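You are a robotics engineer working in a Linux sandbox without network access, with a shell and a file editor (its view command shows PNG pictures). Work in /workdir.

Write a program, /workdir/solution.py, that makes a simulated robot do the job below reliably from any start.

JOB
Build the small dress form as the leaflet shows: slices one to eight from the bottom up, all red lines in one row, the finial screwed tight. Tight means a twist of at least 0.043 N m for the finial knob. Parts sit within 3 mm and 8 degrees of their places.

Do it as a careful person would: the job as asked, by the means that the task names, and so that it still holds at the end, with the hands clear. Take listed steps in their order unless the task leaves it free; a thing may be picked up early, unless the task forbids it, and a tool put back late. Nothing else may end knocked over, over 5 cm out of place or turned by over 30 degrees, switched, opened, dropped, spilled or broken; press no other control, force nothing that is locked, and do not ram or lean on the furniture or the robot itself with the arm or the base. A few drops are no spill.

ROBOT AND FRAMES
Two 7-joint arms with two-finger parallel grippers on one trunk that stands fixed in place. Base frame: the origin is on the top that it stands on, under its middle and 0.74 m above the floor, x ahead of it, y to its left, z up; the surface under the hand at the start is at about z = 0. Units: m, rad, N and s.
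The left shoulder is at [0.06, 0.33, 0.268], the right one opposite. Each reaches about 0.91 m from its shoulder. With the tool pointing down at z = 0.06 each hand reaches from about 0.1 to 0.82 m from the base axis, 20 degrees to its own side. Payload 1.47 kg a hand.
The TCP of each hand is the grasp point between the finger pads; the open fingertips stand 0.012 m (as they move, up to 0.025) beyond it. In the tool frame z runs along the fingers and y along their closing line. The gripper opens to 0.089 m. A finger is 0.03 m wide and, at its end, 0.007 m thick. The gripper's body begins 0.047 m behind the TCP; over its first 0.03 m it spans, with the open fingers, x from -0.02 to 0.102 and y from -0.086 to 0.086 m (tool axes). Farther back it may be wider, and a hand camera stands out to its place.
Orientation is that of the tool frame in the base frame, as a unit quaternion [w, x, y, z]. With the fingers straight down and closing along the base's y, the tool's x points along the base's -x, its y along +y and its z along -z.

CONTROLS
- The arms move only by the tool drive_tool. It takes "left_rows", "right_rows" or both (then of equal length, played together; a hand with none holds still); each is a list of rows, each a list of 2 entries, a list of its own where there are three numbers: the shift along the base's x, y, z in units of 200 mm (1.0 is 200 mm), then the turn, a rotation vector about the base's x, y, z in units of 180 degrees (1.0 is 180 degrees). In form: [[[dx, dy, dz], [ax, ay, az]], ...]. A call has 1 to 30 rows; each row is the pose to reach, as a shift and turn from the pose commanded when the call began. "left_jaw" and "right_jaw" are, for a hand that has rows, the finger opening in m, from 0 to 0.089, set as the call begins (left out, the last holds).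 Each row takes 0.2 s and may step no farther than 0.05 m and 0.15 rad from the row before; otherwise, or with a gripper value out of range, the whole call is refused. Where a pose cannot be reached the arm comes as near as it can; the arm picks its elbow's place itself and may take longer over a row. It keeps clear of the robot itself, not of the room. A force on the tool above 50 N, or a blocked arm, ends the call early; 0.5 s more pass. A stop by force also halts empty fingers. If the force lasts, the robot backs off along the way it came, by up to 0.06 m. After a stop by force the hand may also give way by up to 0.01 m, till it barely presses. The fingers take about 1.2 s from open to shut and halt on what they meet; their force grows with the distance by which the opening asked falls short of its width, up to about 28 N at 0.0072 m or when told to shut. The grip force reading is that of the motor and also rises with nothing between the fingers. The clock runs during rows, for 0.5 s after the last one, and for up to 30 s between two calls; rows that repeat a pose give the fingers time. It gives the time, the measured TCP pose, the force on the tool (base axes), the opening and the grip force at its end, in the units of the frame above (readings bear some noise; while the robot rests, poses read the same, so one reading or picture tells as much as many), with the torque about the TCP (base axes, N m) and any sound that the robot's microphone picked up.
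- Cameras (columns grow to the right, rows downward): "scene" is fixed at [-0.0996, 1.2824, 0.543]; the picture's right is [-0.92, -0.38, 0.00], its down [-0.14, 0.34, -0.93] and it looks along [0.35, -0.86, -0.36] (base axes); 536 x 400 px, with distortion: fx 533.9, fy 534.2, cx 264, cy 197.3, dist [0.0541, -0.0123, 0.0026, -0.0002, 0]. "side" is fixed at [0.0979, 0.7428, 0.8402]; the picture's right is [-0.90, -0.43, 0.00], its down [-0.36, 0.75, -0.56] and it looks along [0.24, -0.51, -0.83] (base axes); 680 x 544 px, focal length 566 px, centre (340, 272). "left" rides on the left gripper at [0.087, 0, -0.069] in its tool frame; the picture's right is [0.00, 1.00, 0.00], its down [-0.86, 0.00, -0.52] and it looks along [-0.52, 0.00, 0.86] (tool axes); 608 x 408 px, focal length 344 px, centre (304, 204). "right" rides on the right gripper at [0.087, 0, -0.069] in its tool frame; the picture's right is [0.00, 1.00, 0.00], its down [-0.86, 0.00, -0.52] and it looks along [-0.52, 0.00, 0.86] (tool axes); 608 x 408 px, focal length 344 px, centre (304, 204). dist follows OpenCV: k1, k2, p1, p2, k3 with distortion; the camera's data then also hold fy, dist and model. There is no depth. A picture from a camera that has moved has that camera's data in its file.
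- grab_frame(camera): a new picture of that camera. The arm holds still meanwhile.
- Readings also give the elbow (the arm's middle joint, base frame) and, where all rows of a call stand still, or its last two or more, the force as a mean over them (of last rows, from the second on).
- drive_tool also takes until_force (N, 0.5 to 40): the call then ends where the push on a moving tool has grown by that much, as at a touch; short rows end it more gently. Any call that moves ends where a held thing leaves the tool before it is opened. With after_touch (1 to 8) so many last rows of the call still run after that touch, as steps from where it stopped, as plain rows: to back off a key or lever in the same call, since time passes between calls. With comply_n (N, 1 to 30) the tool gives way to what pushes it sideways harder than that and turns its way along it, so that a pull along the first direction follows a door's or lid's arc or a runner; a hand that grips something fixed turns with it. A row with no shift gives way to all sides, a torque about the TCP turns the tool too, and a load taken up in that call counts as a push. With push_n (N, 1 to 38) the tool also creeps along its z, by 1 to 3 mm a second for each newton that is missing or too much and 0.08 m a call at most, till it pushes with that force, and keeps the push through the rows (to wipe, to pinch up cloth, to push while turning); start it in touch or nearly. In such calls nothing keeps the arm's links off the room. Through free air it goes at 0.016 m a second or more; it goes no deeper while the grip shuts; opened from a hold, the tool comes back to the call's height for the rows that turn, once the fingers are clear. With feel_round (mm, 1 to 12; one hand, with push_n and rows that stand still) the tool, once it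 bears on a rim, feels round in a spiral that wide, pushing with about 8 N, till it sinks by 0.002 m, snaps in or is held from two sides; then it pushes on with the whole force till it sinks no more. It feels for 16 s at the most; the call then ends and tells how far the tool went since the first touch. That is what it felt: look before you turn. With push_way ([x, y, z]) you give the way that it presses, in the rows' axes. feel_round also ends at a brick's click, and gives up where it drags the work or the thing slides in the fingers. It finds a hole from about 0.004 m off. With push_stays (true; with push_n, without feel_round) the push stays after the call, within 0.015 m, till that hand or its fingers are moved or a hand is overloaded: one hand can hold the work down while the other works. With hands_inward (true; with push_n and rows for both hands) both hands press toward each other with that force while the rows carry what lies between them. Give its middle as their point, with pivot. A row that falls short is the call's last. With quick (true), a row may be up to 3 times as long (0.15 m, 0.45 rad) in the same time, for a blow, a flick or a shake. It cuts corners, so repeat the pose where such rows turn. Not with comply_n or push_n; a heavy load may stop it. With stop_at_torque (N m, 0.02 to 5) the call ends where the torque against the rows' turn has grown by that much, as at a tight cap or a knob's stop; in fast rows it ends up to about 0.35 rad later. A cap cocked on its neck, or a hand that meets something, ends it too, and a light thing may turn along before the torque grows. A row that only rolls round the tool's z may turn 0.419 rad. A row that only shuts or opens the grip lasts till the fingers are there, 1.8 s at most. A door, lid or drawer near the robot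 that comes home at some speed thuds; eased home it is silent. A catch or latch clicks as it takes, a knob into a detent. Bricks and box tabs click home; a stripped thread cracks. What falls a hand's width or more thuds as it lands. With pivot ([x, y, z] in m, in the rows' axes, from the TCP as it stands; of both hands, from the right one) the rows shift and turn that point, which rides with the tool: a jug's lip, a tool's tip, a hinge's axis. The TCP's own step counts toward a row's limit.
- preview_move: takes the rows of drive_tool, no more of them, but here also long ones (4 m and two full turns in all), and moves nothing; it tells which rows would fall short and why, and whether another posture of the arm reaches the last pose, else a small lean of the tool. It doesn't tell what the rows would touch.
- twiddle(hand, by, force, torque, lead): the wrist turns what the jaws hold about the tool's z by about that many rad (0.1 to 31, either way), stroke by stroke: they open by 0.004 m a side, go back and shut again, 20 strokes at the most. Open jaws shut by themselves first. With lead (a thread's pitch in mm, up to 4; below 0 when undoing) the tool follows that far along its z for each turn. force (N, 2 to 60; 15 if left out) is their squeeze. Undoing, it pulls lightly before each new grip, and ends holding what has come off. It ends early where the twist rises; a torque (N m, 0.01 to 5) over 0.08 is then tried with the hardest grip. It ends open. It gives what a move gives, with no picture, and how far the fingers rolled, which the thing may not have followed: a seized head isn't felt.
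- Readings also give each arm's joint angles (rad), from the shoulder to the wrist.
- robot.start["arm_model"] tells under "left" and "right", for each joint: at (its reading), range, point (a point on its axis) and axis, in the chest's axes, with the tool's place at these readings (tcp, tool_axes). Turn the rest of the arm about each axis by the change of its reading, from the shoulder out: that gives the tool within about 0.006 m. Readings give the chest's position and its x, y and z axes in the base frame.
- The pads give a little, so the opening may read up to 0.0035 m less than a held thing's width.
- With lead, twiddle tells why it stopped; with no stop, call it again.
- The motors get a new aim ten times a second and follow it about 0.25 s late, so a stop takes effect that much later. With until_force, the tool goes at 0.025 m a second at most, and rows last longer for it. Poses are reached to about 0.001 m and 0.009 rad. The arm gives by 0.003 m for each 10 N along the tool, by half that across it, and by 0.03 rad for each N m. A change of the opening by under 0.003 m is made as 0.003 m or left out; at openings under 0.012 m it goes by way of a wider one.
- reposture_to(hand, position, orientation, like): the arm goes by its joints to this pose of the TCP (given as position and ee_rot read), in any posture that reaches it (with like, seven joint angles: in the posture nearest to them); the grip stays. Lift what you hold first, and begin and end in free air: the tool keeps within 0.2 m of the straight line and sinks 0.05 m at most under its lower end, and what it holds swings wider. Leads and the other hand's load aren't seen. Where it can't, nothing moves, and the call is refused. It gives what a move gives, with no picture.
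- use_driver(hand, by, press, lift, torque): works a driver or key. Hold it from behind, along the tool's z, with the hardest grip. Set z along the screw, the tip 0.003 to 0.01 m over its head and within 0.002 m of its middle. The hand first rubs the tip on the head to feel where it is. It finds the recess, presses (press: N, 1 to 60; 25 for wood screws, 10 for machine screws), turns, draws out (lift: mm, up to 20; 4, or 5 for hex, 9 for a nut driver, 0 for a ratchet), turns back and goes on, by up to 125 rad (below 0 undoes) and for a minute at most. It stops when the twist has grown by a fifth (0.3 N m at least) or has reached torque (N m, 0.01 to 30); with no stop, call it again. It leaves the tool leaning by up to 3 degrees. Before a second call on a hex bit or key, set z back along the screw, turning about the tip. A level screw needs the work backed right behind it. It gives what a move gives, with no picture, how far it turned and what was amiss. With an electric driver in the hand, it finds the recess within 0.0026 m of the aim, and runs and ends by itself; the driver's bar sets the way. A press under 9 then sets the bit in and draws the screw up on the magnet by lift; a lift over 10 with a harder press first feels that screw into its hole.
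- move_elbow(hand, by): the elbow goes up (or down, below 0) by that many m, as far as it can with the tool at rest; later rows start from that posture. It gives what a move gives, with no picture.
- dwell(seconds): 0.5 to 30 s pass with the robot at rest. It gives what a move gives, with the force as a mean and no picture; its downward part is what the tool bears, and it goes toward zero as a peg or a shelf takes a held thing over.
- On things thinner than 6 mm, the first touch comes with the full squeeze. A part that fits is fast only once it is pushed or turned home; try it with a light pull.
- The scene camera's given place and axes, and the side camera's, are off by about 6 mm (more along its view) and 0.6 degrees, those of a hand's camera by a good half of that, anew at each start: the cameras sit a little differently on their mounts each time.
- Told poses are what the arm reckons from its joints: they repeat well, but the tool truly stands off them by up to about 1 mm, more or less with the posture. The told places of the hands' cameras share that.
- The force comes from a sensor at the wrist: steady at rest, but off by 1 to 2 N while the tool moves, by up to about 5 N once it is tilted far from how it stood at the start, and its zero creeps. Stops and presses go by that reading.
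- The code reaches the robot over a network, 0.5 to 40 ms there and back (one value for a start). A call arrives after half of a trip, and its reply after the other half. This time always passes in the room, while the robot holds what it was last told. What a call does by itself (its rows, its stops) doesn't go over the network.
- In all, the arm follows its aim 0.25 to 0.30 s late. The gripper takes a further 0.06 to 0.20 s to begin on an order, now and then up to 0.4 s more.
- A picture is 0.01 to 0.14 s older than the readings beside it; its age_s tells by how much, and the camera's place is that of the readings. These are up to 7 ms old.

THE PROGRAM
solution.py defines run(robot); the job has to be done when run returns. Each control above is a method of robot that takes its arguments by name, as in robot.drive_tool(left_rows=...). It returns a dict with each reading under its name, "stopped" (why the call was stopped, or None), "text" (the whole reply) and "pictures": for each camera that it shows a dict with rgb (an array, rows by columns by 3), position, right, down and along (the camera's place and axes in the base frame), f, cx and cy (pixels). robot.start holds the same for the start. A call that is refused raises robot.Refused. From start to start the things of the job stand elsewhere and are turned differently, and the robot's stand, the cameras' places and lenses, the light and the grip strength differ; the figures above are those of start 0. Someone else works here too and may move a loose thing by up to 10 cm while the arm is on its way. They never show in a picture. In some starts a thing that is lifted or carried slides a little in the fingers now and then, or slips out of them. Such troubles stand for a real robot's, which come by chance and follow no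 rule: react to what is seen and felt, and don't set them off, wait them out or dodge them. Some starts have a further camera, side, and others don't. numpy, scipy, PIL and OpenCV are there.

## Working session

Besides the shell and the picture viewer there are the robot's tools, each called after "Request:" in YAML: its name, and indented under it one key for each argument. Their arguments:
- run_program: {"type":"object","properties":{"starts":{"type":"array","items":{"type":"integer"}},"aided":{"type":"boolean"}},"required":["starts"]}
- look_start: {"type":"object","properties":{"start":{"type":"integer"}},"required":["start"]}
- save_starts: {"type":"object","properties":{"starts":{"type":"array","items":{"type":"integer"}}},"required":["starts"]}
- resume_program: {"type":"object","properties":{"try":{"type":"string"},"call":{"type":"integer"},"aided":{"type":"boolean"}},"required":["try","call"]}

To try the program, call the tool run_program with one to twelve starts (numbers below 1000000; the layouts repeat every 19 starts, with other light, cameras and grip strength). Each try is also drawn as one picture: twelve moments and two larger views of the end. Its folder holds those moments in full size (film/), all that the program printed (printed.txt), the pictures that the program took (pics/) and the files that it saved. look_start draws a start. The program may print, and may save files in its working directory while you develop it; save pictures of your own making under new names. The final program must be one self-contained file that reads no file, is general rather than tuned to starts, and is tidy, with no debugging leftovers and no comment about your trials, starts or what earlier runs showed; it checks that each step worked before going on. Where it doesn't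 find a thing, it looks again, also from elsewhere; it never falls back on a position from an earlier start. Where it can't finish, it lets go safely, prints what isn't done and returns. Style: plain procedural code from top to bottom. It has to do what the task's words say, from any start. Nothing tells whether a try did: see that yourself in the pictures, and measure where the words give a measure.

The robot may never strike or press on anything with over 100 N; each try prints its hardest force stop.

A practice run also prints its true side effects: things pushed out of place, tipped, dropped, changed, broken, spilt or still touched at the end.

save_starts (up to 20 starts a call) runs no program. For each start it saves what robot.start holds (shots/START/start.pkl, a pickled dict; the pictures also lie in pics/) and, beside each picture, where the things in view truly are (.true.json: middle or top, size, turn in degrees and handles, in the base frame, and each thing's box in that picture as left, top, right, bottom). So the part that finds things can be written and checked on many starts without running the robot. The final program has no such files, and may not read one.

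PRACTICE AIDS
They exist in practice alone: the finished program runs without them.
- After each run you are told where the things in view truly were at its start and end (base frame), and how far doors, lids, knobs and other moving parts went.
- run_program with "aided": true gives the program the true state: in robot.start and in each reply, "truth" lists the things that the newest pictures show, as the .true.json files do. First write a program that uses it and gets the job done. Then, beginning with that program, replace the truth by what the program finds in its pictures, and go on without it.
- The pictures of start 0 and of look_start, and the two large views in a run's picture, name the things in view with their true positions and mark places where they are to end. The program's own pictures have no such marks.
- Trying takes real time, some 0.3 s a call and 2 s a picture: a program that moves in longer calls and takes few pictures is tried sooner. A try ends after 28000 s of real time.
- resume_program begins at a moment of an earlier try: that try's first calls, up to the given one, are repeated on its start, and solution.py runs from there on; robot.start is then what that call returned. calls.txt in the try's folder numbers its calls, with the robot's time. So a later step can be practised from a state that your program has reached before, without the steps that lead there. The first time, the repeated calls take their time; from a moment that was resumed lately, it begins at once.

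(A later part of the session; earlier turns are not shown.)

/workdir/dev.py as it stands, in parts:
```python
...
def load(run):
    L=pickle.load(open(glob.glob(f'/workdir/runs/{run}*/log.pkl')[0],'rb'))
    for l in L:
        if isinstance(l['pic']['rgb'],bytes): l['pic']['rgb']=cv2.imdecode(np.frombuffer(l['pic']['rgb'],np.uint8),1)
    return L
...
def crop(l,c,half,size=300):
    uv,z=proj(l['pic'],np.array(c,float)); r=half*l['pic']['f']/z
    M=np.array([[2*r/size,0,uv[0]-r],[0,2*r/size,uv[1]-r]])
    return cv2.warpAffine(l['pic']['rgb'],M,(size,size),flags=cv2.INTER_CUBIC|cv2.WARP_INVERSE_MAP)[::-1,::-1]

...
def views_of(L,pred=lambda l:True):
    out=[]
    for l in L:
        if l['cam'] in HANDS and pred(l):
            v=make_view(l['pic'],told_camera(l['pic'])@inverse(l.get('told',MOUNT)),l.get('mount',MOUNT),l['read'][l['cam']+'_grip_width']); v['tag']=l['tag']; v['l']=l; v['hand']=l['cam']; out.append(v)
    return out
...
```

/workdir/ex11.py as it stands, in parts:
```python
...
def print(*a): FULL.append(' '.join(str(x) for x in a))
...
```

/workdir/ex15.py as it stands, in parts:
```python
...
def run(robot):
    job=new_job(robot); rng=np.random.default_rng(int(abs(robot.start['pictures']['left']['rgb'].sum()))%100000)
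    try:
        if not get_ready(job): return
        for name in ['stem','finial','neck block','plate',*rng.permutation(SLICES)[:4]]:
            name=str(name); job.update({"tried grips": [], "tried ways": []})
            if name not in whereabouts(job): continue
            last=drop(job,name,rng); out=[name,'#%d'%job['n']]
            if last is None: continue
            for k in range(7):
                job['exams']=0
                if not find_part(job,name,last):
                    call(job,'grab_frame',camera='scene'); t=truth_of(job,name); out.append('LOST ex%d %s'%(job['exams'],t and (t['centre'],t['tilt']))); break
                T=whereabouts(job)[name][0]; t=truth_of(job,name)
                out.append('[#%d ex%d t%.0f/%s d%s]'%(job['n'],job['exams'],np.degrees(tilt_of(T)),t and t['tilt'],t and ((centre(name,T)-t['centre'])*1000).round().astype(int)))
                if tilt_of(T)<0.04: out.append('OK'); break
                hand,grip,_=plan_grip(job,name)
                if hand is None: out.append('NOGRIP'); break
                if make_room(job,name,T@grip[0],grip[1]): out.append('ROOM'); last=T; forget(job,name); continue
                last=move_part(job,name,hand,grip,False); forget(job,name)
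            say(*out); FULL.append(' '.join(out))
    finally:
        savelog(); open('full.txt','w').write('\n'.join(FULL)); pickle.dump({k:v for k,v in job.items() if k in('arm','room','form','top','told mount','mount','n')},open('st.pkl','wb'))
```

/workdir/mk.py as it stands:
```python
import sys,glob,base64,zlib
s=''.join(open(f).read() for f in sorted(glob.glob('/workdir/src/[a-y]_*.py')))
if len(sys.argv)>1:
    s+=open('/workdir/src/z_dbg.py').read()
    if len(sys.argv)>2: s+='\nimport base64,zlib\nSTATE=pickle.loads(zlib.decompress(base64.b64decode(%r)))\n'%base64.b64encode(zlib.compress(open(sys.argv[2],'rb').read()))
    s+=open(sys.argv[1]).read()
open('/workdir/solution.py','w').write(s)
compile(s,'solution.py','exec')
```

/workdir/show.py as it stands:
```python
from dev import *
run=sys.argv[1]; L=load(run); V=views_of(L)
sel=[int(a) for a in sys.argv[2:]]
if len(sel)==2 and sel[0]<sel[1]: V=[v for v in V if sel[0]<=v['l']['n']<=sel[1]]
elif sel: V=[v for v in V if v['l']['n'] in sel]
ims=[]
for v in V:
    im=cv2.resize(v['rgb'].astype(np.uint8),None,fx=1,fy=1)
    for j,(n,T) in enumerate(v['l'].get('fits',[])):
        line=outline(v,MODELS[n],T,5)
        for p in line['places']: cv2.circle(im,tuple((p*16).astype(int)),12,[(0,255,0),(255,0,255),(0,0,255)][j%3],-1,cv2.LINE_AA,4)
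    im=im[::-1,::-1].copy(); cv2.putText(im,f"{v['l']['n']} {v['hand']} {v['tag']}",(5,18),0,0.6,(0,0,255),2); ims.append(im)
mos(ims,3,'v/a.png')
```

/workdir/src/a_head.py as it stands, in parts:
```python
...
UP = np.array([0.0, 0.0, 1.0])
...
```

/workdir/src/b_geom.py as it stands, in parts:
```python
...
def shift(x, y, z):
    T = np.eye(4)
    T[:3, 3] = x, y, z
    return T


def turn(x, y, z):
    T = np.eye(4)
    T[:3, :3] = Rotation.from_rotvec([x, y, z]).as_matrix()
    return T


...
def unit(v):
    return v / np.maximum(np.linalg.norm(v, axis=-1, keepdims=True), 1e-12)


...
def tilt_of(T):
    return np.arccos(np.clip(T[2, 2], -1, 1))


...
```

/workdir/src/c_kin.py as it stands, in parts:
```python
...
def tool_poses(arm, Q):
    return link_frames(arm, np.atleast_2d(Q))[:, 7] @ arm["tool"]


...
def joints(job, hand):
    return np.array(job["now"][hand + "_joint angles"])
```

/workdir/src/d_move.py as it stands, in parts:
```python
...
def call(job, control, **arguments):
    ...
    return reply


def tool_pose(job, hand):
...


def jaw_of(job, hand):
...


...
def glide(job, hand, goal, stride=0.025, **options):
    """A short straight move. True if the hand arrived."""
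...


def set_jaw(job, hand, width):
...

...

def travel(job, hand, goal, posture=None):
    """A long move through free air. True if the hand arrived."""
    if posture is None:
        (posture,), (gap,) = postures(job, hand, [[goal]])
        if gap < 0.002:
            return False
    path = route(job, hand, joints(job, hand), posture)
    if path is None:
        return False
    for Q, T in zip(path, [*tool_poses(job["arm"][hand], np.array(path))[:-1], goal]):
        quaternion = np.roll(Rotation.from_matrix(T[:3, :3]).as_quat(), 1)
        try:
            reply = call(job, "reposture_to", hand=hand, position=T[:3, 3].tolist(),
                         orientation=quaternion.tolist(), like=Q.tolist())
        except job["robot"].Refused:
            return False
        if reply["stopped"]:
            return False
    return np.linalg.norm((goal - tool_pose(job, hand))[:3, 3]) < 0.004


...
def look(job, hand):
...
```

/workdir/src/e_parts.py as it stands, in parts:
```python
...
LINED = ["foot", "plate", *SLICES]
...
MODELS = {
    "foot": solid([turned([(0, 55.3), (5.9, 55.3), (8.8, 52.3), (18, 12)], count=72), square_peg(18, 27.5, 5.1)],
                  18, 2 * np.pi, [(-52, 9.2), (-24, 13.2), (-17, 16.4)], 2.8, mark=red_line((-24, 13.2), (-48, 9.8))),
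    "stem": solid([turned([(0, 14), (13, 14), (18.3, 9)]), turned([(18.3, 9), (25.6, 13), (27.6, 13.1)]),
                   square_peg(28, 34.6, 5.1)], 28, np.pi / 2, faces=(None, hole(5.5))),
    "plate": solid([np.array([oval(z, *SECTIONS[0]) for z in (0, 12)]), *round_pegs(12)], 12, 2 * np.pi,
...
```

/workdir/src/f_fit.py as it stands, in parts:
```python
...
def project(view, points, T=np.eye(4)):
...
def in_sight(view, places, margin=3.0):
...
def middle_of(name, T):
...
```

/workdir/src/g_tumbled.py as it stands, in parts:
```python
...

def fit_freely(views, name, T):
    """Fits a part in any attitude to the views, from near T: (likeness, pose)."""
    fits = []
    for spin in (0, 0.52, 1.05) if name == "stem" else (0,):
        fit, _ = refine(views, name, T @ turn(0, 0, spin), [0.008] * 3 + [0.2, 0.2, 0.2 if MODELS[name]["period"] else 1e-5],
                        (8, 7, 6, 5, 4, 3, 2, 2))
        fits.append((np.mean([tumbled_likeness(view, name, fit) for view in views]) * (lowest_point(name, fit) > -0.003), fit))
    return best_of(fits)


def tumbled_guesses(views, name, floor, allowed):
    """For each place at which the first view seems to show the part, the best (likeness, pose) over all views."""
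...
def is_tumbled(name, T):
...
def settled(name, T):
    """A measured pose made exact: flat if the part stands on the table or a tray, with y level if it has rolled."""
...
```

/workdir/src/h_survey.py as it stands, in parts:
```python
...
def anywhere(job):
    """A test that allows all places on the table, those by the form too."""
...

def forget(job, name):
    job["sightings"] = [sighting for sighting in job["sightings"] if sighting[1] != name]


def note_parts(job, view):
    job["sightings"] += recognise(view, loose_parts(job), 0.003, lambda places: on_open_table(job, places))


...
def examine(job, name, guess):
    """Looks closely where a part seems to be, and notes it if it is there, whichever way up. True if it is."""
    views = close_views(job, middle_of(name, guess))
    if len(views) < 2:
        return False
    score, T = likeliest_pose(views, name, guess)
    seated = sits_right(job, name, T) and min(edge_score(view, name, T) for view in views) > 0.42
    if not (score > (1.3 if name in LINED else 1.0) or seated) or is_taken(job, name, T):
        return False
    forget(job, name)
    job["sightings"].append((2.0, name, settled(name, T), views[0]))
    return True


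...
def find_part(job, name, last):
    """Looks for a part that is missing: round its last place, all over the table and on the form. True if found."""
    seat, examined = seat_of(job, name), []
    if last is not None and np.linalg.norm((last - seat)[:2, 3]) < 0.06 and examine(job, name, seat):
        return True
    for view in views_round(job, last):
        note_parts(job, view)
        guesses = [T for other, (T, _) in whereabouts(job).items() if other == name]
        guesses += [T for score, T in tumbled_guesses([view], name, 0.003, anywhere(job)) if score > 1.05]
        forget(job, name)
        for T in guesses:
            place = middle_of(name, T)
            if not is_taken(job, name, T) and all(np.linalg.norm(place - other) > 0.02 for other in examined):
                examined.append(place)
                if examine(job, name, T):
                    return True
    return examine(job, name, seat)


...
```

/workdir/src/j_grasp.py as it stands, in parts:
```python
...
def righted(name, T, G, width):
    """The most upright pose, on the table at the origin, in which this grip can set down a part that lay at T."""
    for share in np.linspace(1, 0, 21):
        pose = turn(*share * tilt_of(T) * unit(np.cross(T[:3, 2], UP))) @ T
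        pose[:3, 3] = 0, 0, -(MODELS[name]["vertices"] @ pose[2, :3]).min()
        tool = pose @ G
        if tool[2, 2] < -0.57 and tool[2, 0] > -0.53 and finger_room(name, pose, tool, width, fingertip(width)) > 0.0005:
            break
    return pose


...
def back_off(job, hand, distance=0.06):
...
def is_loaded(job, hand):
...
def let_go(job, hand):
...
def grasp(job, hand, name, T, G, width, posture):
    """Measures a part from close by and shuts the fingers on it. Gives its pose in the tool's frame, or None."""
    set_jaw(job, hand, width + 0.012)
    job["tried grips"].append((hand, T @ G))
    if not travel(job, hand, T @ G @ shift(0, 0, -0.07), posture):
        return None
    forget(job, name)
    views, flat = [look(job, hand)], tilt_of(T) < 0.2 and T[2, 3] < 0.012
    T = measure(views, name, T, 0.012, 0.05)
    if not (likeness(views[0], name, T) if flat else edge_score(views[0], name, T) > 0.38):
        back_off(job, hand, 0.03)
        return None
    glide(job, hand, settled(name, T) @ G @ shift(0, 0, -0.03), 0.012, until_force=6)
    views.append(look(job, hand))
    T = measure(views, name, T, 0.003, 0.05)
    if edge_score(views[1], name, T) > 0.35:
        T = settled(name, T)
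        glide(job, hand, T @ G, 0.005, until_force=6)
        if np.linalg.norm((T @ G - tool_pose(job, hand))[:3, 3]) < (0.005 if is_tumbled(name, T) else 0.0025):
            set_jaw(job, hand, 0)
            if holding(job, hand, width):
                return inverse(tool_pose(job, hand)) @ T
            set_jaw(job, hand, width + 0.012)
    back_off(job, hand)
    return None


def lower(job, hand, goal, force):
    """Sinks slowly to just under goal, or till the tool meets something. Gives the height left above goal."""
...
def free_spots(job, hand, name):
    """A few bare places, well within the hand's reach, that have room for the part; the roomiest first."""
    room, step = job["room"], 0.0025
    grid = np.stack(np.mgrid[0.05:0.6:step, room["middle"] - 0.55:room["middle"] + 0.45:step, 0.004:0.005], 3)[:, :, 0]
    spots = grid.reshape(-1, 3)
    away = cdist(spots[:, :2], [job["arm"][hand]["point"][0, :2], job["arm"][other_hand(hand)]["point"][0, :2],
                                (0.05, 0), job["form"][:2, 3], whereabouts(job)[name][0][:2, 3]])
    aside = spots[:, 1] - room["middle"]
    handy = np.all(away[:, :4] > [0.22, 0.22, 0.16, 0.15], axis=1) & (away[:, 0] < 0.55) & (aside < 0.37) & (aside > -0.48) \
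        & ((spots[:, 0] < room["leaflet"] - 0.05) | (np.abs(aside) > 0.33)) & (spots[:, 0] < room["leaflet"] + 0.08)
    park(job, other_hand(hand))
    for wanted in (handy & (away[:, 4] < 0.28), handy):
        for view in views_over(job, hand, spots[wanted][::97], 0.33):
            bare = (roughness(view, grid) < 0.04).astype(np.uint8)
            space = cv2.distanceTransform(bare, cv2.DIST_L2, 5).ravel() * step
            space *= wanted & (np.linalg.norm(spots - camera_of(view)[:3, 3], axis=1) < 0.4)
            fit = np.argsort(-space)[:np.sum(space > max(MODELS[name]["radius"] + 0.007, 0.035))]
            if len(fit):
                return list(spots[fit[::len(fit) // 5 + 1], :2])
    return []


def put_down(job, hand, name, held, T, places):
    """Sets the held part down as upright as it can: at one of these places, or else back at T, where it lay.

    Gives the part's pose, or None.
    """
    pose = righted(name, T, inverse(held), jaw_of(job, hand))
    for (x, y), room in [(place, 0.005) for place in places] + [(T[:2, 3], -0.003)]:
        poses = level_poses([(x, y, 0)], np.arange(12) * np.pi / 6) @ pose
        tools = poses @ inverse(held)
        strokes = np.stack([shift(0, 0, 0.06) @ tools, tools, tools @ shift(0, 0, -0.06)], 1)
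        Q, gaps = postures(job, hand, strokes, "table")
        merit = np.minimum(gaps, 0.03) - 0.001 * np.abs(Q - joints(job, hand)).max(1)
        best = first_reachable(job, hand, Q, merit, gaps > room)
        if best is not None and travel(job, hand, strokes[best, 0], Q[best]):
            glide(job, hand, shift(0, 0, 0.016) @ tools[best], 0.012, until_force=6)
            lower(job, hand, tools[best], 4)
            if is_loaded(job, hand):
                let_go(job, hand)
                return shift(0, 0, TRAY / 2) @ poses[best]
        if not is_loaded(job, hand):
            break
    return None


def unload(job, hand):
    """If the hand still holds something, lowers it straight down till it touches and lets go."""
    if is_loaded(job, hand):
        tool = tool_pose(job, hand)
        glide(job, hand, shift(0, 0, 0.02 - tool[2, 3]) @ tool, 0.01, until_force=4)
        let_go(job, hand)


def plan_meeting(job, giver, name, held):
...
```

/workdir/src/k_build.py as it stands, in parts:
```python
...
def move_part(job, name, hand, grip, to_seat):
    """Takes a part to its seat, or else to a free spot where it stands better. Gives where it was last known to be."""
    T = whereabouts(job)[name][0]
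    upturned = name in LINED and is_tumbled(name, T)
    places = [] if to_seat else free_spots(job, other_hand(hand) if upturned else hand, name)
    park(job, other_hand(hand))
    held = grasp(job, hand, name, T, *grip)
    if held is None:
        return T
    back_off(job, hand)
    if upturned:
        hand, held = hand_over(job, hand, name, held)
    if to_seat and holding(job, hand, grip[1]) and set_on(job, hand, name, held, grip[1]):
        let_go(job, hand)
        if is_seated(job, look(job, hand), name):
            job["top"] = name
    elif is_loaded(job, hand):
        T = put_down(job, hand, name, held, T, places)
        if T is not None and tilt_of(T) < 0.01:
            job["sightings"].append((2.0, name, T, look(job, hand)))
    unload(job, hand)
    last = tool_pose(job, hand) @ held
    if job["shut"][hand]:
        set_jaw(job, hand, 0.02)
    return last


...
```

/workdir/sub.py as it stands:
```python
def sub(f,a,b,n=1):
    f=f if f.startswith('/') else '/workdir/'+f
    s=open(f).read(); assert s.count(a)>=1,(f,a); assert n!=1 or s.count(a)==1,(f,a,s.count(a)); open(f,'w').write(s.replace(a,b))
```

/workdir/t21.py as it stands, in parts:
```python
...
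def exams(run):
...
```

```bash
cd /workdir && python3 - <<'EOF'
import re
for run,a,b in (('026_start2',99,130),('026_start8',94,104),('026_start0',68,77),('026_start0',880,915),('026_start5',238,250)):
    print('==',run)
    for l in open(f'runs/{run}/full.txt'):
        m=re.match(r'(?:#|   ! )(\d+)',l)
        if m: n=int(m.group(1))
        if a<=n<=b and 'travel' not in l and 'park' not in l: print(l.rstrip()[:230])
EOF
```

```text
== 026_start2
#99 t144 close_views  -> ()
#99 t144 examine stem -> True
#99 t144 find_part stem -> True
#99 t144 plan_grip stem -> (left,([-0.016 -0.000 0.013 y180 t77],0.0279,.),False)
#99 t144 make_room stem -> False
#101 t154 free_spots left stem -> ..
   measure stem [ 0.6  0.  -0.8 -1.1  3.6  3.3] edge 0.47 truth [  4.4  18.3  17.4  82.   61.2 -75.3]
   measure stem [-1.8 -0.3  0.1 -1.8  2.2 14.5] edge 0.49 truth [  3.9  18.3  19.2  86.9  51.4 -62.3]
   ! 107 t162 drive_tool stopped in row 6 (left hand): the force on the tool changed by as much as was asked
#108 t163 grasp left stem -> None
#117 t174 close_views  -> ()
#117 t174 examine stem -> True
#117 t174 find_part stem -> True
#117 t174 plan_grip stem -> (left,([-0.017 0.000 0.007 y-180 t60],0.0279,.),False)
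#117 t174 make_room stem -> False
#119 t186 free_spots left stem -> ..
   measure stem [-2.3  0.5  0.7  0.4 -0.8 12.5] edge 0.45 truth [  4.4  17.6  19.7  82.7  54.3 -67.6]
   measure stem [ 2.  -1.  -0.8  0.1  0.7  4.6] edge 0.49 truth [  4.   18.5  17.5  84.6  50.9 -63.9]
   ! 125 t194 drive_tool stopped in row 7 (left hand): the force on the tool changed by as much as was asked
#126 t195 grasp left stem -> None
== 026_start8
#94 t126 close_views  -> ()
#94 t126 examine stem -> True
#94 t126 find_part stem -> True
#94 t126 plan_grip stem -> (right,([-0.016 -0.000 0.019 y-180 t101],0.0279,.),False)
#94 t126 make_room stem -> False
#96 t138 free_spots right stem -> ..
   measure stem [ 0.6  0.2 -0.8  0.1  0.7 -1.5] edge 0.44 truth [  1.4 -18.5  20.9 -76.2  69.1  69. ]
   measure stem [-0.1  0.1  0.3 -0.1 -0.2  5.6] edge 0.49 truth [  1.3 -18.2  21.  -73.5  73.4  73.1]
   ! 102 t148 drive_tool stopped in row 6 (right hand): the force on the tool changed by as much as was asked
#103 t149 grasp right stem -> None
== 026_start0
#69 t91 survey  -> None
#69 t91 get_ready  -> True
#70 t95 plan_grip stem -> (right,([0.000 0.000 0.054 y-90 t180],0.0102,.),True)
   measure stem [ 0.8 -0.1  3.3 -0.3 -0.1 -7.5] edge 0.56 truth [-0.3 -0.3 -0.3 -0.2 -0.3 91.1]
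   measure stem [ 1.1 -3.6 -0.  -1.1 -0.8 10.7] edge 0.07 truth [-87.9 -13.4  -0.3  -0.4  -1.8 102.7]
#76 t102 grasp right stem -> None
#76 t102 plan_grip finial -> (right,([0.007 -0.000 0.030 y180 t180],0.0218,.),True)
== 026_start0
#884 t1702 grasp left slice 1 -> [-0.001 0.001 0.043 y-90 t180]
#888 t1708 hand_over right slice 1 -> (left,[-0.001 0.001 0.043 y-90 t180])
   ! refused reposture_to it found no way there; nothing moved
   ! refused reposture_to it found no way there; nothing moved
   ! refused reposture_to it found no way there; nothing moved
   ! refused reposture_to it found no way there; nothing moved
   ! refused reposture_to it found no way there; nothing moved
   ! refused reposture_to it found no way there; nothing moved
#888 t1708 put_down left slice 1 -> None
   ! 889 t1717 drive_tool stopped in row 19 (left hand): the force on the tool changed by as much as was asked
#901 t1737 close_views  -> ()
#901 t1737 examine slice 1 -> True
#901 t1737 find_part slice 1 -> True
#901 t1737 plan_grip slice 1 -> (right,([0.000 0.002 -0.007 y0 t0],0.0563,.),False)
#901 t1737 make_room slice 1 -> False
#906 t1756 free_spots left slice 1 -> ..
   measure slice 1 [ 0.2 -0.5 -0.4 -1.1  1.1  0.1] edge 0.77 truth [   0.3    0.5   33.4 -163.9    1.3   -1. ]
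   measure slice 1 [-0.2  0.1 -0.1  0.1 -0.3 -0.1] edge 0.74 truth [   0.1    0.5   33.5 -163.8    1.2   -0.5]
   ! 913 t1766 drive_tool stopped in row 7 (right hand): the force on the tool changed by as much as was asked
#914 t1768 grasp right slice 1 -> None
== 026_start5
#240 t366 grasp right plate -> [-0.000 -0.001 0.038 y90 t180]
#244 t374 hand_over left plate -> (right,[-0.000 -0.001 0.038 y90 t180])
   ! 246 t377 drive_tool stopped in row 2 (right hand): the held thing left the tool; the commanded pose is now the measured one
   ! 247 t384 drive_tool stopped in row 30 (right hand): the force on the tool changed by as much as was asked
#247 t384 lower right -> -0.0018
#247 t384 put_down right plate -> None
```

```bash
cd /workdir && sed -n '100,110p;120,127p' runs/026_start2/calls.txt | cut -c1-250; export OMP_NUM_THREADS=1; python3 show.py 026_start2 100 126
```

```text
100 153.9 s reposture_to
101 153.9 s grab_frame
102 155.3 s drive_tool
103 157.3 s reposture_to
104 157.4 s grab_frame
105 159.6 s drive_tool
106 159.7 s grab_frame
107 161.5 s drive_tool
108 162.9 s drive_tool
109 164.4 s reposture_to
110 164.5 s grab_frame
120 187.2 s drive_tool
121 189.4 s reposture_to
122 189.4 s grab_frame
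123 191.6 s drive_tool
124 191.6 s grab_frame
125 193.6 s drive_tool
126 194.9 s drive_tool
127 197.1 s reposture_to
```

View /workdir/v/a.png

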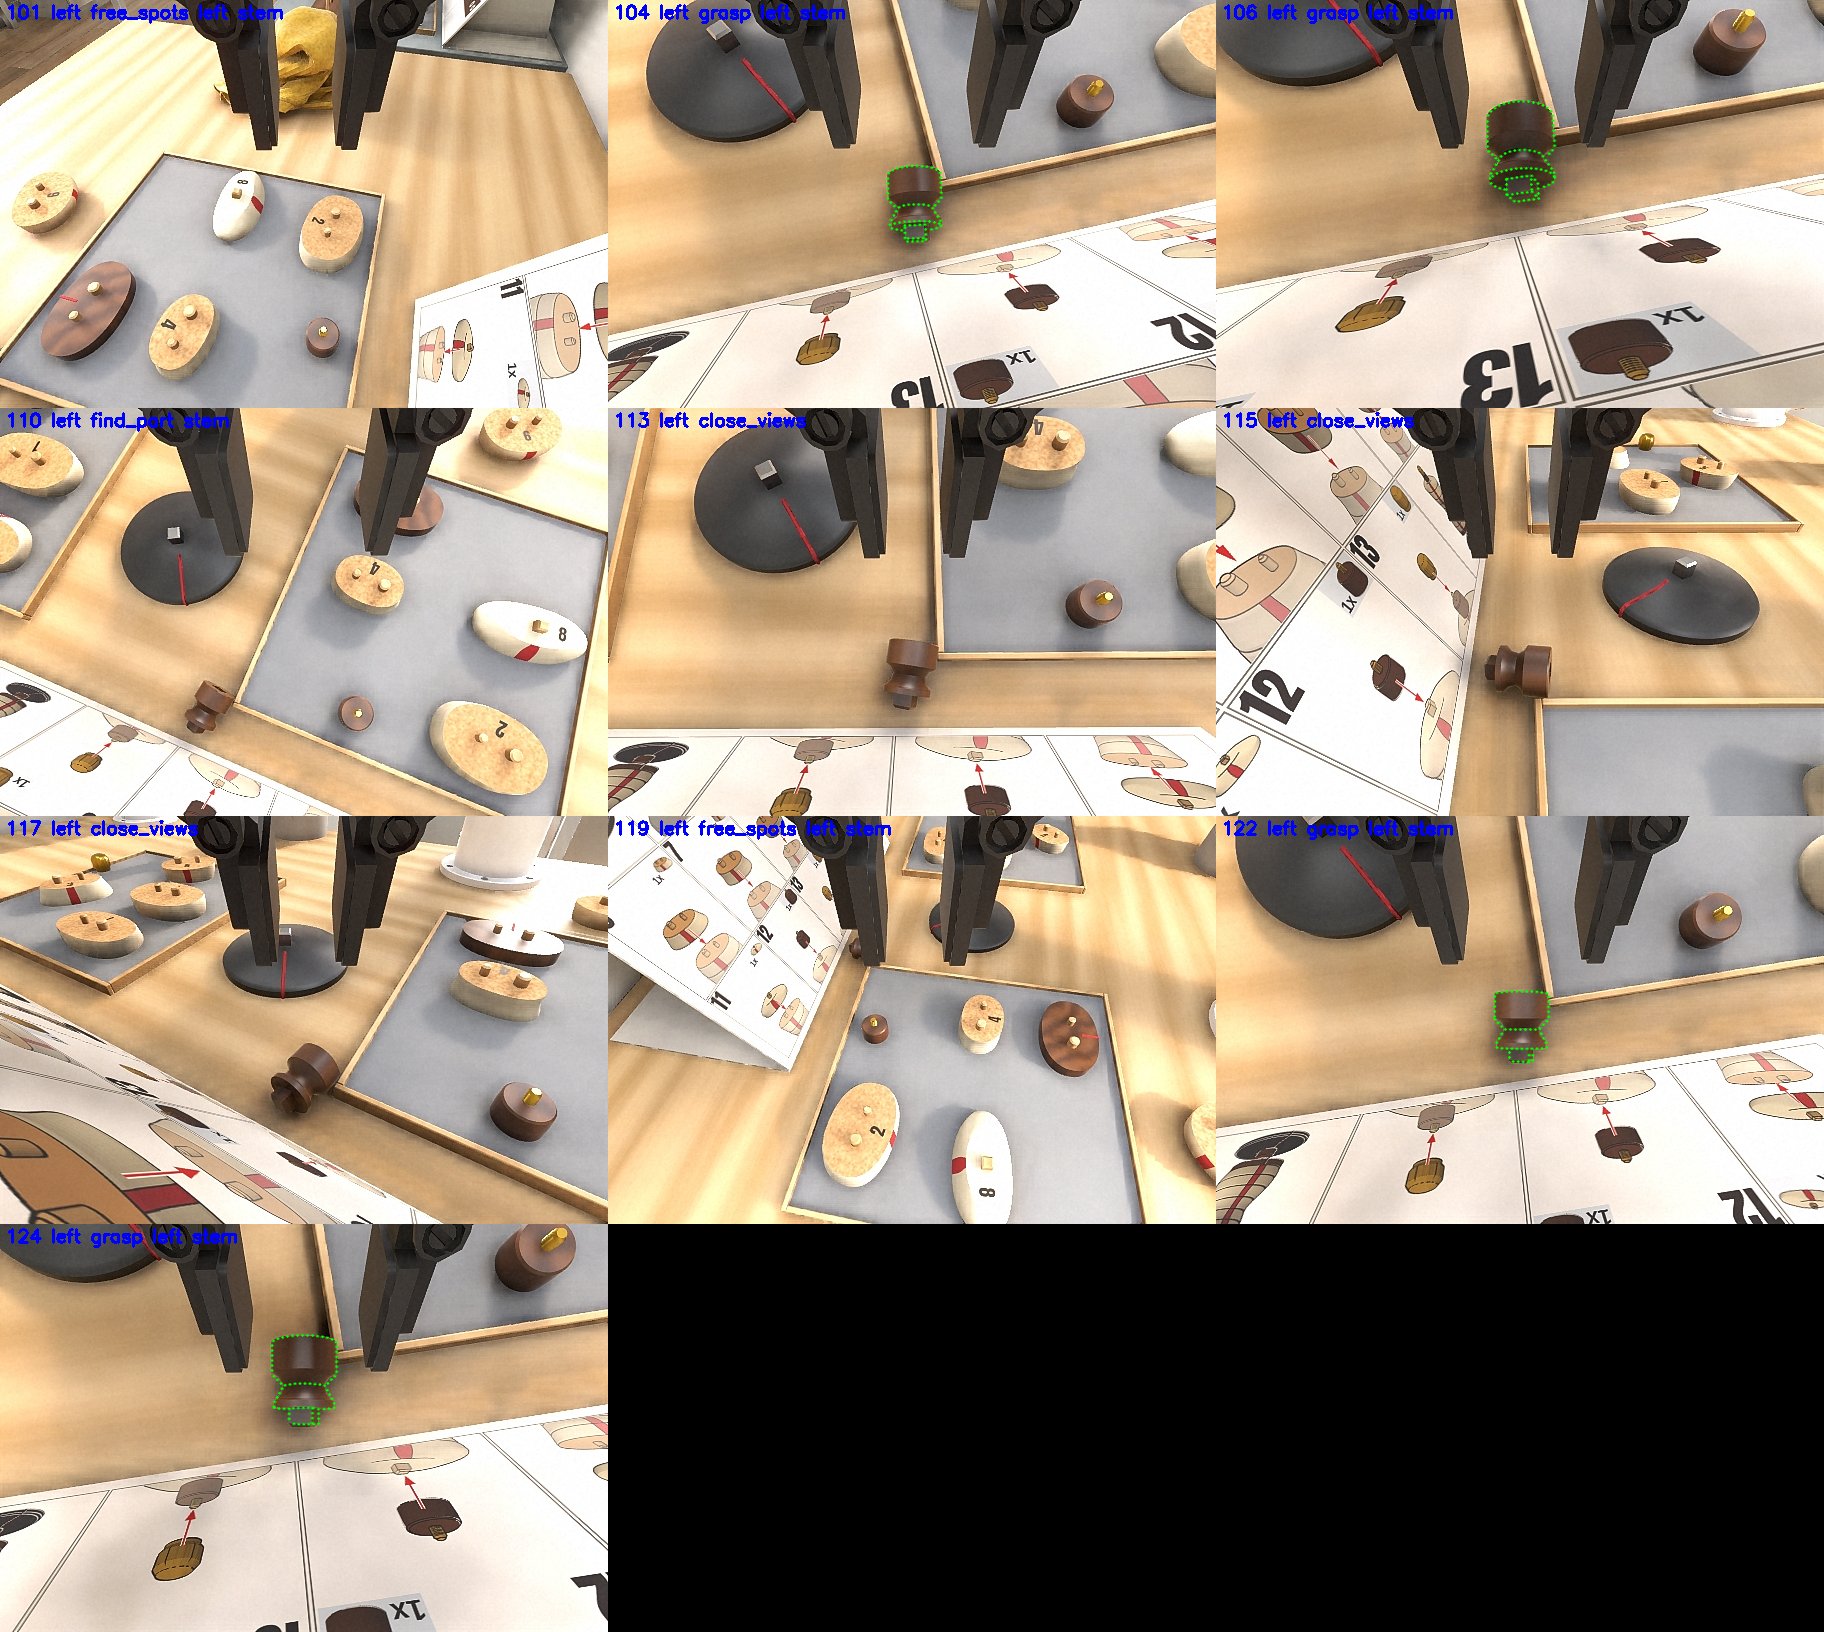

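```bash
cd /workdir && export OMP_NUM_THREADS=1 && cat > t25.py <<'EOF'
from t21 import *
L=load('026_start0'); prev=None
for l in L:
    for t in l['read'].get('truth',[]):
        if t['name']=='stem tray' and t['centre']!=prev: print(l['n'],l['tag'],t['centre']); prev=t['centre']
V=[v for v in views_of(load('026_start5')) if 247<v['l']['n']<716]
P=np.array([[0.362,-0.361,0.018]]); ims=[]
for v in V:
    p=project(v,P)
    if in_sight(v,p,20)[0] and len(ims)<12:
        g=tumbled_guesses([v],'plate',0.003,lambda pl:np.hypot(*(pl-P)[:,:2].T)<0.05)
        print(v['l']['n'],v['tag'],[(round(s,2),round(np.degrees(tilt_of(T)))) for s,T in g])
        im=crop(v['l'],P[0],0.08).copy(); cv2.putText(im,str(v['l']['n']),(3,14),0,0.5,(0,0,255),1); ims.append(im)
mos(ims,6,'v/a.png')
for e in exams('026_start5'):
    if 247<e['n']<716: print(e['n'],middle_of('plate',e['guess']).round(2),end=' ')
EOF
python3 t25.py
```

```text
6 find_form  [0.32, -0.063, 0.005]
140 find_part finial [0.32, -0.061, 0.005]
880 grasp left slice 1 [0.321, -0.062, 0.005]
894 find_part slice 1 [0.305, -0.02, 0.005]
286 close_views  []
319 find_part plate []
325 find_part plate []
336 close_views  []
346 find_part plate []
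348 find_part plate []
353 close_views  []
355 close_views  [(np.float64(0.9), 142)]
360 close_views  [(np.float64(0.8), 173)]
367 find_part plate []
445 close_views  []
459 find_part plate []
258 [0.29 0.01 0.03] 268 [ 0.37 -0.15  0.02] 276 [0.46 0.18 0.02] 286 [ 0.45 -0.17  0.04] 294 [0.36 0.19 0.02] 308 [ 0.38 -0.16  0.03] 317 [ 0.45 -0.15  0.04] 336 [ 0.29 -0.12  0.03] 341 [ 0.09 -0.27  0.02] 355 [ 0.36 -0.28  0.03] 362 [ 0.45 -0.32  0.03] 377 [0.29 0.3  0.03] 388 [0.17 0.26 0.03] 405 [0.17 0.24 0.03] 415 [0.15 0.25 0.03] 427 [0.15 0.24 0.05] 437 [0.32 0.44 0.05] 445 [0.31 0.47 0.03] 452 [-0.01  0.33  0.02] 466 [ 0.29 -0.16  0.05] 473 [ 0.46 -0.28  0.03] 479 [ 0.13 -0.36  0.04] 490 [ 0.44 -0.25  0.05] 517 [ 0.27 -0.15  0.02] 524 [-0.02 -0.35  0.02] 531 [-0.02 -0.38  0.04] 554 [0.3  0.53 0.04] 565 [0.31 0.64 0.03] 573 [0.29 0.62 0.04] 586 [0.42 0.56 0.04] 594 [0.45 0.57 0.03] 601 [0.43 0.62 0.04] 609 [0.4  0.57 0.03] 626 [0.46 0.17 0.03] 639 [0.39 0.54 0.03] 648 [0.36 0.53 0.03] 655 [0.35 0.78 0.02] 660 [-0.01  0.36  0.03] 672 [0.12 0.26 0.03] 682 [0.12 0.23 0.04] 687 [0.1  0.28 0.03] 700 [0.18 0.28 0.02] 
```

View /workdir/v/a.png

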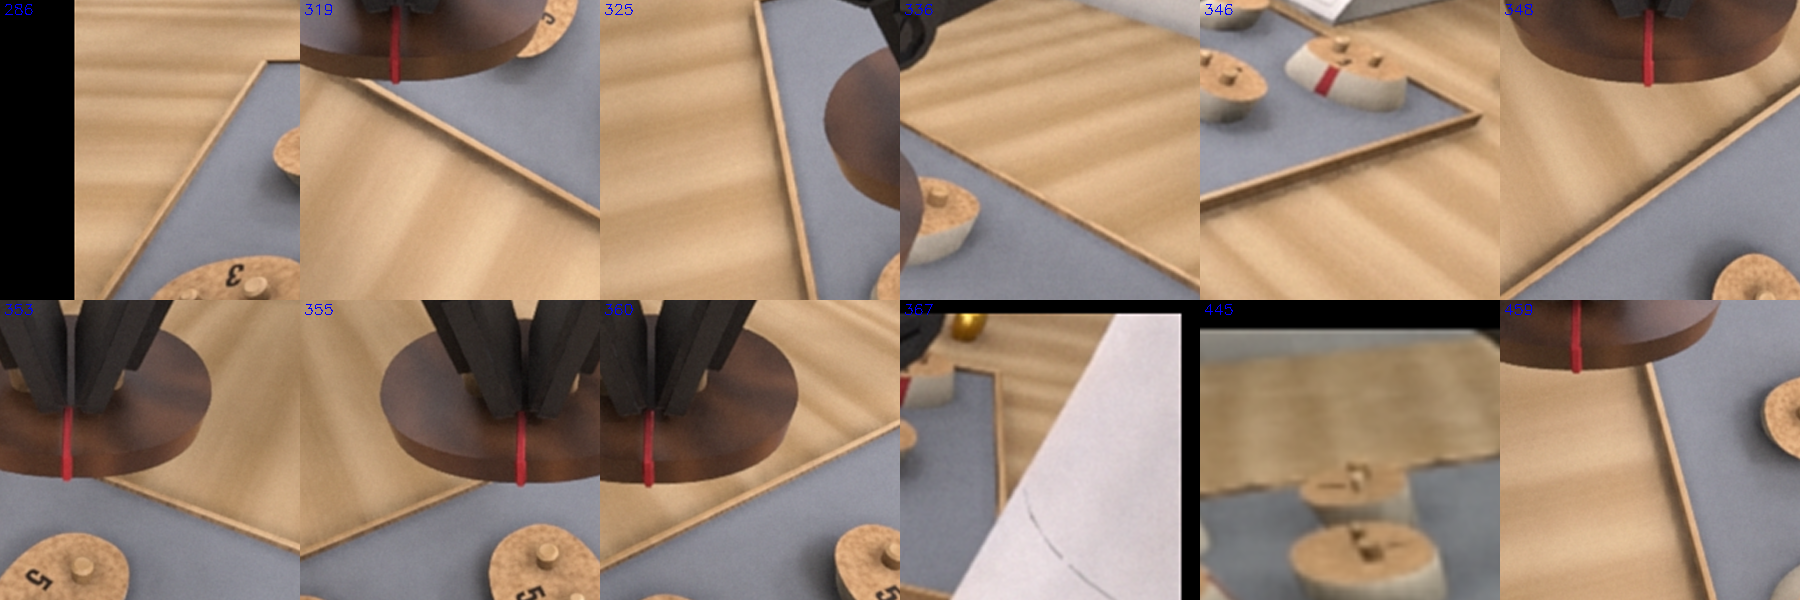

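```bash
cd /workdir && grep -h -E "put_down|grasp (left|right) (neck|stem|finial)|plan_grip (neck|stem|finial)" runs/026_start0/full.txt runs/026_start8/full.txt | grep -E "neck|stem" | cut -c1-120
```

```text
#70 t95 plan_grip stem -> (right,([0.000 0.000 0.054 y-90 t180],0.0102,.),True)
#76 t102 grasp right stem -> None
#174 t246 plan_grip neck block -> (left,([0.000 -0.000 0.030 y120 t180],0.0256,.),True)
#181 t255 grasp left neck block -> [-0.000 -0.000 0.031 y120 t180]
#239 t343 plan_grip neck block -> (left,([-0.020 -0.000 0.003 y-180 t54],0.0255,.),False)
#248 t357 grasp left neck block -> [-0.014 -0.002 0.020 y-180 t54]
#255 t371 put_down left neck block -> [0.302 0.409 0.015 y154 t77]
#264 t380 plan_grip neck block -> (left,([-0.015 -0.000 0.001 y-180 t36],0.0255,.),False)
#273 t396 grasp left neck block -> [-0.013 -0.000 0.008 y180 t36]
#280 t412 put_down left neck block -> [0.497 0.499 0.016 y-5 t94]
#292 t426 plan_grip neck block -> (left,([-0.017 -0.000 0.010 y-180 t70],0.0251,.),False)
#301 t440 grasp left neck block -> [-0.015 -0.001 0.012 y-180 t70]
#309 t459 put_down left neck block -> [0.297 0.404 0.014 y-157 t57]
#319 t472 plan_grip neck block -> (left,([-0.019 -0.000 0.003 y-180 t52],0.0255,.),False)
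#328 t486 grasp left neck block -> [-0.014 0.000 0.013 y-180 t52]
#335 t501 put_down left neck block -> [0.305 0.444 0.015 y-154 t78]
#345 t513 plan_grip neck block -> (left,([-0.015 -0.000 0.002 y-180 t38],0.0255,.),False)
#354 t529 grasp left neck block -> [-0.013 0.001 0.008 y180 t38]
#360 t541 put_down left neck block -> [0.388 0.349 0.018 y105 t99]
#371 t555 plan_grip neck block -> (left,([-0.018 -0.000 0.018 y-180 t96],0.0251,.),False)
#380 t568 grasp left neck block -> [-0.015 -0.000 0.020 y-180 t97]
#387 t582 put_down left neck block -> [0.300 0.419 0.009 y136 t29]
#73 t97 plan_grip stem -> (right,([0.000 -0.000 0.054 y180 t180],0.0102,.),True)
#80 t106 grasp right stem -> [-0.000 0.000 0.053 y180 t180]
#94 t126 plan_grip stem -> (right,([-0.016 -0.000 0.019 y-180 t101],0.0279,.),False)
#103 t149 grasp right stem -> None
#285 t559 plan_grip stem -> (right,([-0.014 -0.000 0.015 y-180 t86],0.0279,.),False)
#294 t584 grasp right stem -> None
#318 t641 plan_grip stem -> (left,([-0.016 -0.000 0.019 y-180 t100],0.0279,.),False)
#327 t653 grasp left stem -> None
#364 t735 plan_grip stem -> (left,([-0.014 -0.000 0.015 y-180 t86],0.0279,.),False)
#373 t749 grasp left stem -> None
#385 t768 plan_grip stem -> (right,([-0.016 -0.000 0.011 y-180 t72],0.0279,.),False)
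#394 t791 grasp right stem -> [-0.016 -0.000 0.015 y180 t71]
#402 t808 put_down right stem -> [0.165 -0.134 0.015 y-128 t56]
#412 t823 plan_grip stem -> (right,([-0.016 -0.000 0.011 y-180 t73],0.0279,.),False)
#421 t844 grasp right stem -> [-0.016 -0.000 0.011 y180 t73]
#428 t859 put_down right stem -> [0.275 -0.209 0.015 y170 t56]
#439 t876 plan_grip stem -> (right,([-0.014 -0.000 0.015 y-180 t86],0.0279,.),False)
#448 t896 grasp right stem -> [-0.016 -0.001 0.014 y180 t87]
#455 t909 put_down right stem -> [0.292 -0.292 0.012 y131 t42]
#559 t1070 plan_grip neck block -> (left,([0.000 -0.000 0.030 y150 t180],0.0256,.),True)
#566 t1080 grasp left neck block -> [-0.000 0.000 0.030 y150 t180]
#580 t1100 plan_grip neck block -> (left,([-0.019 -0.000 0.002 y-180 t48],0.0255,.),False)
#589 t1113 grasp left neck block -> [-0.014 0.000 0.013 y180 t47]
#595 t1128 put_down left neck block -> [0.213 0.006 0.016 y-109 t81]
#604 t1139 plan_grip neck block -> (left,([-0.019 -0.000 0.003 y-180 t51],0.0255,.),False)
#613 t1152 grasp left neck block -> [-0.015 0.000 0.013 y-180 t51]
#620 t1168 put_down left neck block -> [0.425 0.131 0.015 y-82 t79]
#629 t1178 plan_grip neck block -> (left,([-0.019 -0.000 0.002 y-180 t50],0.0255,.),False)
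#638 t1192 grasp left neck block -> [-0.014 0.001 0.013 y180 t50]
#646 t1213 put_down left neck block -> [0.150 0.126 0.016 y130 t80]
#657 t1226 plan_grip neck block -> (left,([-0.013 -0.000 -0.002 y-180 t23],0.0255,.),False)
#666 t1241 grasp left neck block -> [-0.011 0.001 0.007 y180 t23]
#673 t1256 put_down left neck block -> [0.177 0.101 0.019 y164 t107]
#682 t1266 plan_grip neck block -> (left,([-0.018 -0.000 0.020 y-180 t101],0.0251,.),False)
#691 t1281 grasp left neck block -> [-0.015 0.000 0.022 y-180 t101]
#698 t1298 put_down left neck block -> [0.210 0.013 0.009 y103 t28]
#708 t1314 plan_grip neck block -> (right,([-0.015 -0.000 0.014 y-180 t82],0.0251,.),False)
#716 t1330 grasp right neck block -> None
#740 t1361 plan_grip neck block -> (right,([-0.017 -0.000 0.010 y-180 t68],0.0255,.),False)
#746 t1373 grasp right neck block -> None
```

```bash
cd /workdir && python3 - <<'EOF'
from sub import sub
sub('src/d_move.py','''def travel(job, hand, goal, posture=None):''','''def swing(job, hand, posture, goal=None, splits=2):
    """One joint move to a posture, or to the tool pose goal near it; in halves if it is refused. True if made."""
    T = tool_poses(job["arm"][hand], posture)[0] if goal is None else goal
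    quaternion = np.roll(Rotation.from_matrix(T[:3, :3]).as_quat(), 1)
    try:
        return not call(job, "reposture_to", hand=hand, position=T[:3, 3].tolist(),
                        orientation=quaternion.tolist(), like=posture.tolist())["stopped"]
    except job["robot"].Refused:
        return splits > 0 and swing(job, hand, (joints(job, hand) + posture) / 2, None, splits - 1) \\
            and swing(job, hand, posture, goal, splits - 1)


def travel(job, hand, goal, posture=None):''')
sub('src/d_move.py','''    if path is None:
        return False
    for Q, T in zip(path, [*tool_poses(job["arm"][hand], np.array(path))[:-1], goal]):
        quaternion = np.roll(Rotation.from_matrix(T[:3, :3]).as_quat(), 1)
        try:
            reply = call(job, "reposture_to", hand=hand, position=T[:3, 3].tolist(),
                         orientation=quaternion.tolist(), like=Q.tolist())
        except job["robot"].Refused:
            return False
        if reply["stopped"]:
            return False
    return np.linalg.norm((goal - tool_pose(job, hand))[:3, 3]) < 0.004
''','''    if path is None or not all(swing(job, hand, via) for via in path[:-1]):
        return False
    return swing(job, hand, posture, goal) and np.linalg.norm((goal - tool_pose(job, hand))[:3, 3]) < 0.004
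''')
sub('src/h_survey.py','''def note_parts(job, view):''','''def remember(job, name, T, view):
    """Notes a part's pose as surer than all earlier sightings."""
    forget(job, name)
    job["sightings"].append((2.0 + job["now"]["time"], name, T, view))


def note_parts(job, view):''')
sub('src/h_survey.py','''    forget(job, name)
    job["sightings"].append((2.0, name, settled(name, T), views[0]))
''','''    remember(job, name, settled(name, T), views[0])
''')
sub('src/h_survey.py','''score > (1.3 if name in LINED else 1.0) or seated''','''is_convincing(name, score) or seated''')
sub('src/h_survey.py','''anywhere(job)) if score > 1.05]''','''anywhere(job)) if is_convincing(name, score)]''')
sub('src/g_tumbled.py','''def fit_freely(''','''def is_convincing(name, score):
    return score > (1.25 if name in LINED else 1.02)


def fit_freely(''')
sub('src/k_build.py','''            job["sightings"].append((2.0, name, T, look(job, hand)))''','''            remember(job, name, T, look(job, hand))''')
sub('src/k_build.py','''    if job["shut"][hand]:
        set_jaw(job, hand, 0.02)
''','''    if job["shut"][hand]:    # the part has slipped out; the fingers must not open between its pegs
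        back_off(job, hand, 0.03)
        set_jaw(job, hand, 0.02)
''')
sub('src/j_grasp.py','''            lower(job, hand, tools[best], 4)
            if is_loaded(job, hand):
                let_go(job, hand)
''','''            if is_loaded(job, hand):
                lower(job, hand, tools[best], 4)
            if is_loaded(job, hand):
                let_go(job, hand)
''')
sub('src/j_grasp.py','''0.01, until_force=4)
        let_go(job, hand)
''','''0.01, until_force=4)
        set_jaw(job, hand, jaw_of(job, hand) + 0.012)
        glide(job, hand, shift(0, 0, 0.06) @ tool_pose(job, hand), 0.015)
''')
sub('src/j_grasp.py','''        glide(job, hand, T @ G, 0.005, until_force=6)
        if np.linalg.norm((T @ G - tool_pose(job, hand))[:3, 3]) < (0.005 if is_tumbled(name, T) else 0.0025):
''','''        if not glide(job, hand, T @ G, 0.005, until_force=6) and is_tumbled(name, T):    # a finger is on a tray's rim
            back_off(job, hand, 0.002)
        if np.linalg.norm((T @ G - tool_pose(job, hand))[:3, 3]) < (0.0115 if is_tumbled(name, T) else 0.0025):
''')
sub('src/j_grasp.py','''    """The most upright pose, on the table at the origin, in which this grip can set down a part that lay at T."""
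    for share in np.linspace(1, 0, 21):
        pose = turn(*share * tilt_of(T) * unit(np.cross(T[:3, 2], UP))) @ T
''','''    """How this grip can best set down a part that lay at T, at the origin: so that it stands, or else on its side."""
    for tilt in [*np.arange(0, 0.7, 0.07), *np.arange(1.6, tilt_of(T), 0.1), tilt_of(T)]:
        pose = turn(*(tilt_of(T) - tilt) * unit(np.cross(T[:3, 2], UP))) @ T
''')
sub('src/j_grasp.py','''            fit = np.argsort(-space)[:np.sum(space > max(MODELS[name]["radius"] + 0.007, 0.035))]
            if len(fit):
''','''            fit = np.flatnonzero(space > max(MODELS[name]["radius"] + 0.007, 0.035))
            fit = fit[np.argsort(0.1 * np.abs(away[fit, 0] - 0.36) - np.minimum(space[fit], 0.06))]
            if len(fit):
''')
sub('src/j_grasp.py','''that have room for the part; the roomiest first."""''','''that have room for the part; the best first."""''')
EOF
grep -n "def righted" -A 10 src/j_grasp.py
```

```text
32:def righted(name, T, G, width):
33-    """How this grip can best set down a part that lay at T, at the origin: so that it stands, or else on its side."""
34-    for tilt in [*np.arange(0, 0.7, 0.07), *np.arange(1.6, tilt_of(T), 0.1), tilt_of(T)]:
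35-        pose = turn(*(tilt_of(T) - tilt) * unit(np.cross(T[:3, 2], UP))) @ T
36-        pose[:3, 3] = 0, 0, -(MODELS[name]["vertices"] @ pose[2, :3]).min()
37-        tool = pose @ G
38-        if tool[2, 2] < -0.57 and tool[2, 0] > -0.53 and finger_room(name, pose, tool, width, fingertip(width)) > 0.0005:
39-            break
40-    return pose
41-
42-
```

```bash
cd /workdir && sed -i "s/rng.permutation(SLICES)\[:4\]/rng.permutation(SLICES)[:3]/" ex15.py && cat ex11.py ex15.py > /tmp/e.py; python3 mk.py /tmp/e.py
```

```text
(no output)
```

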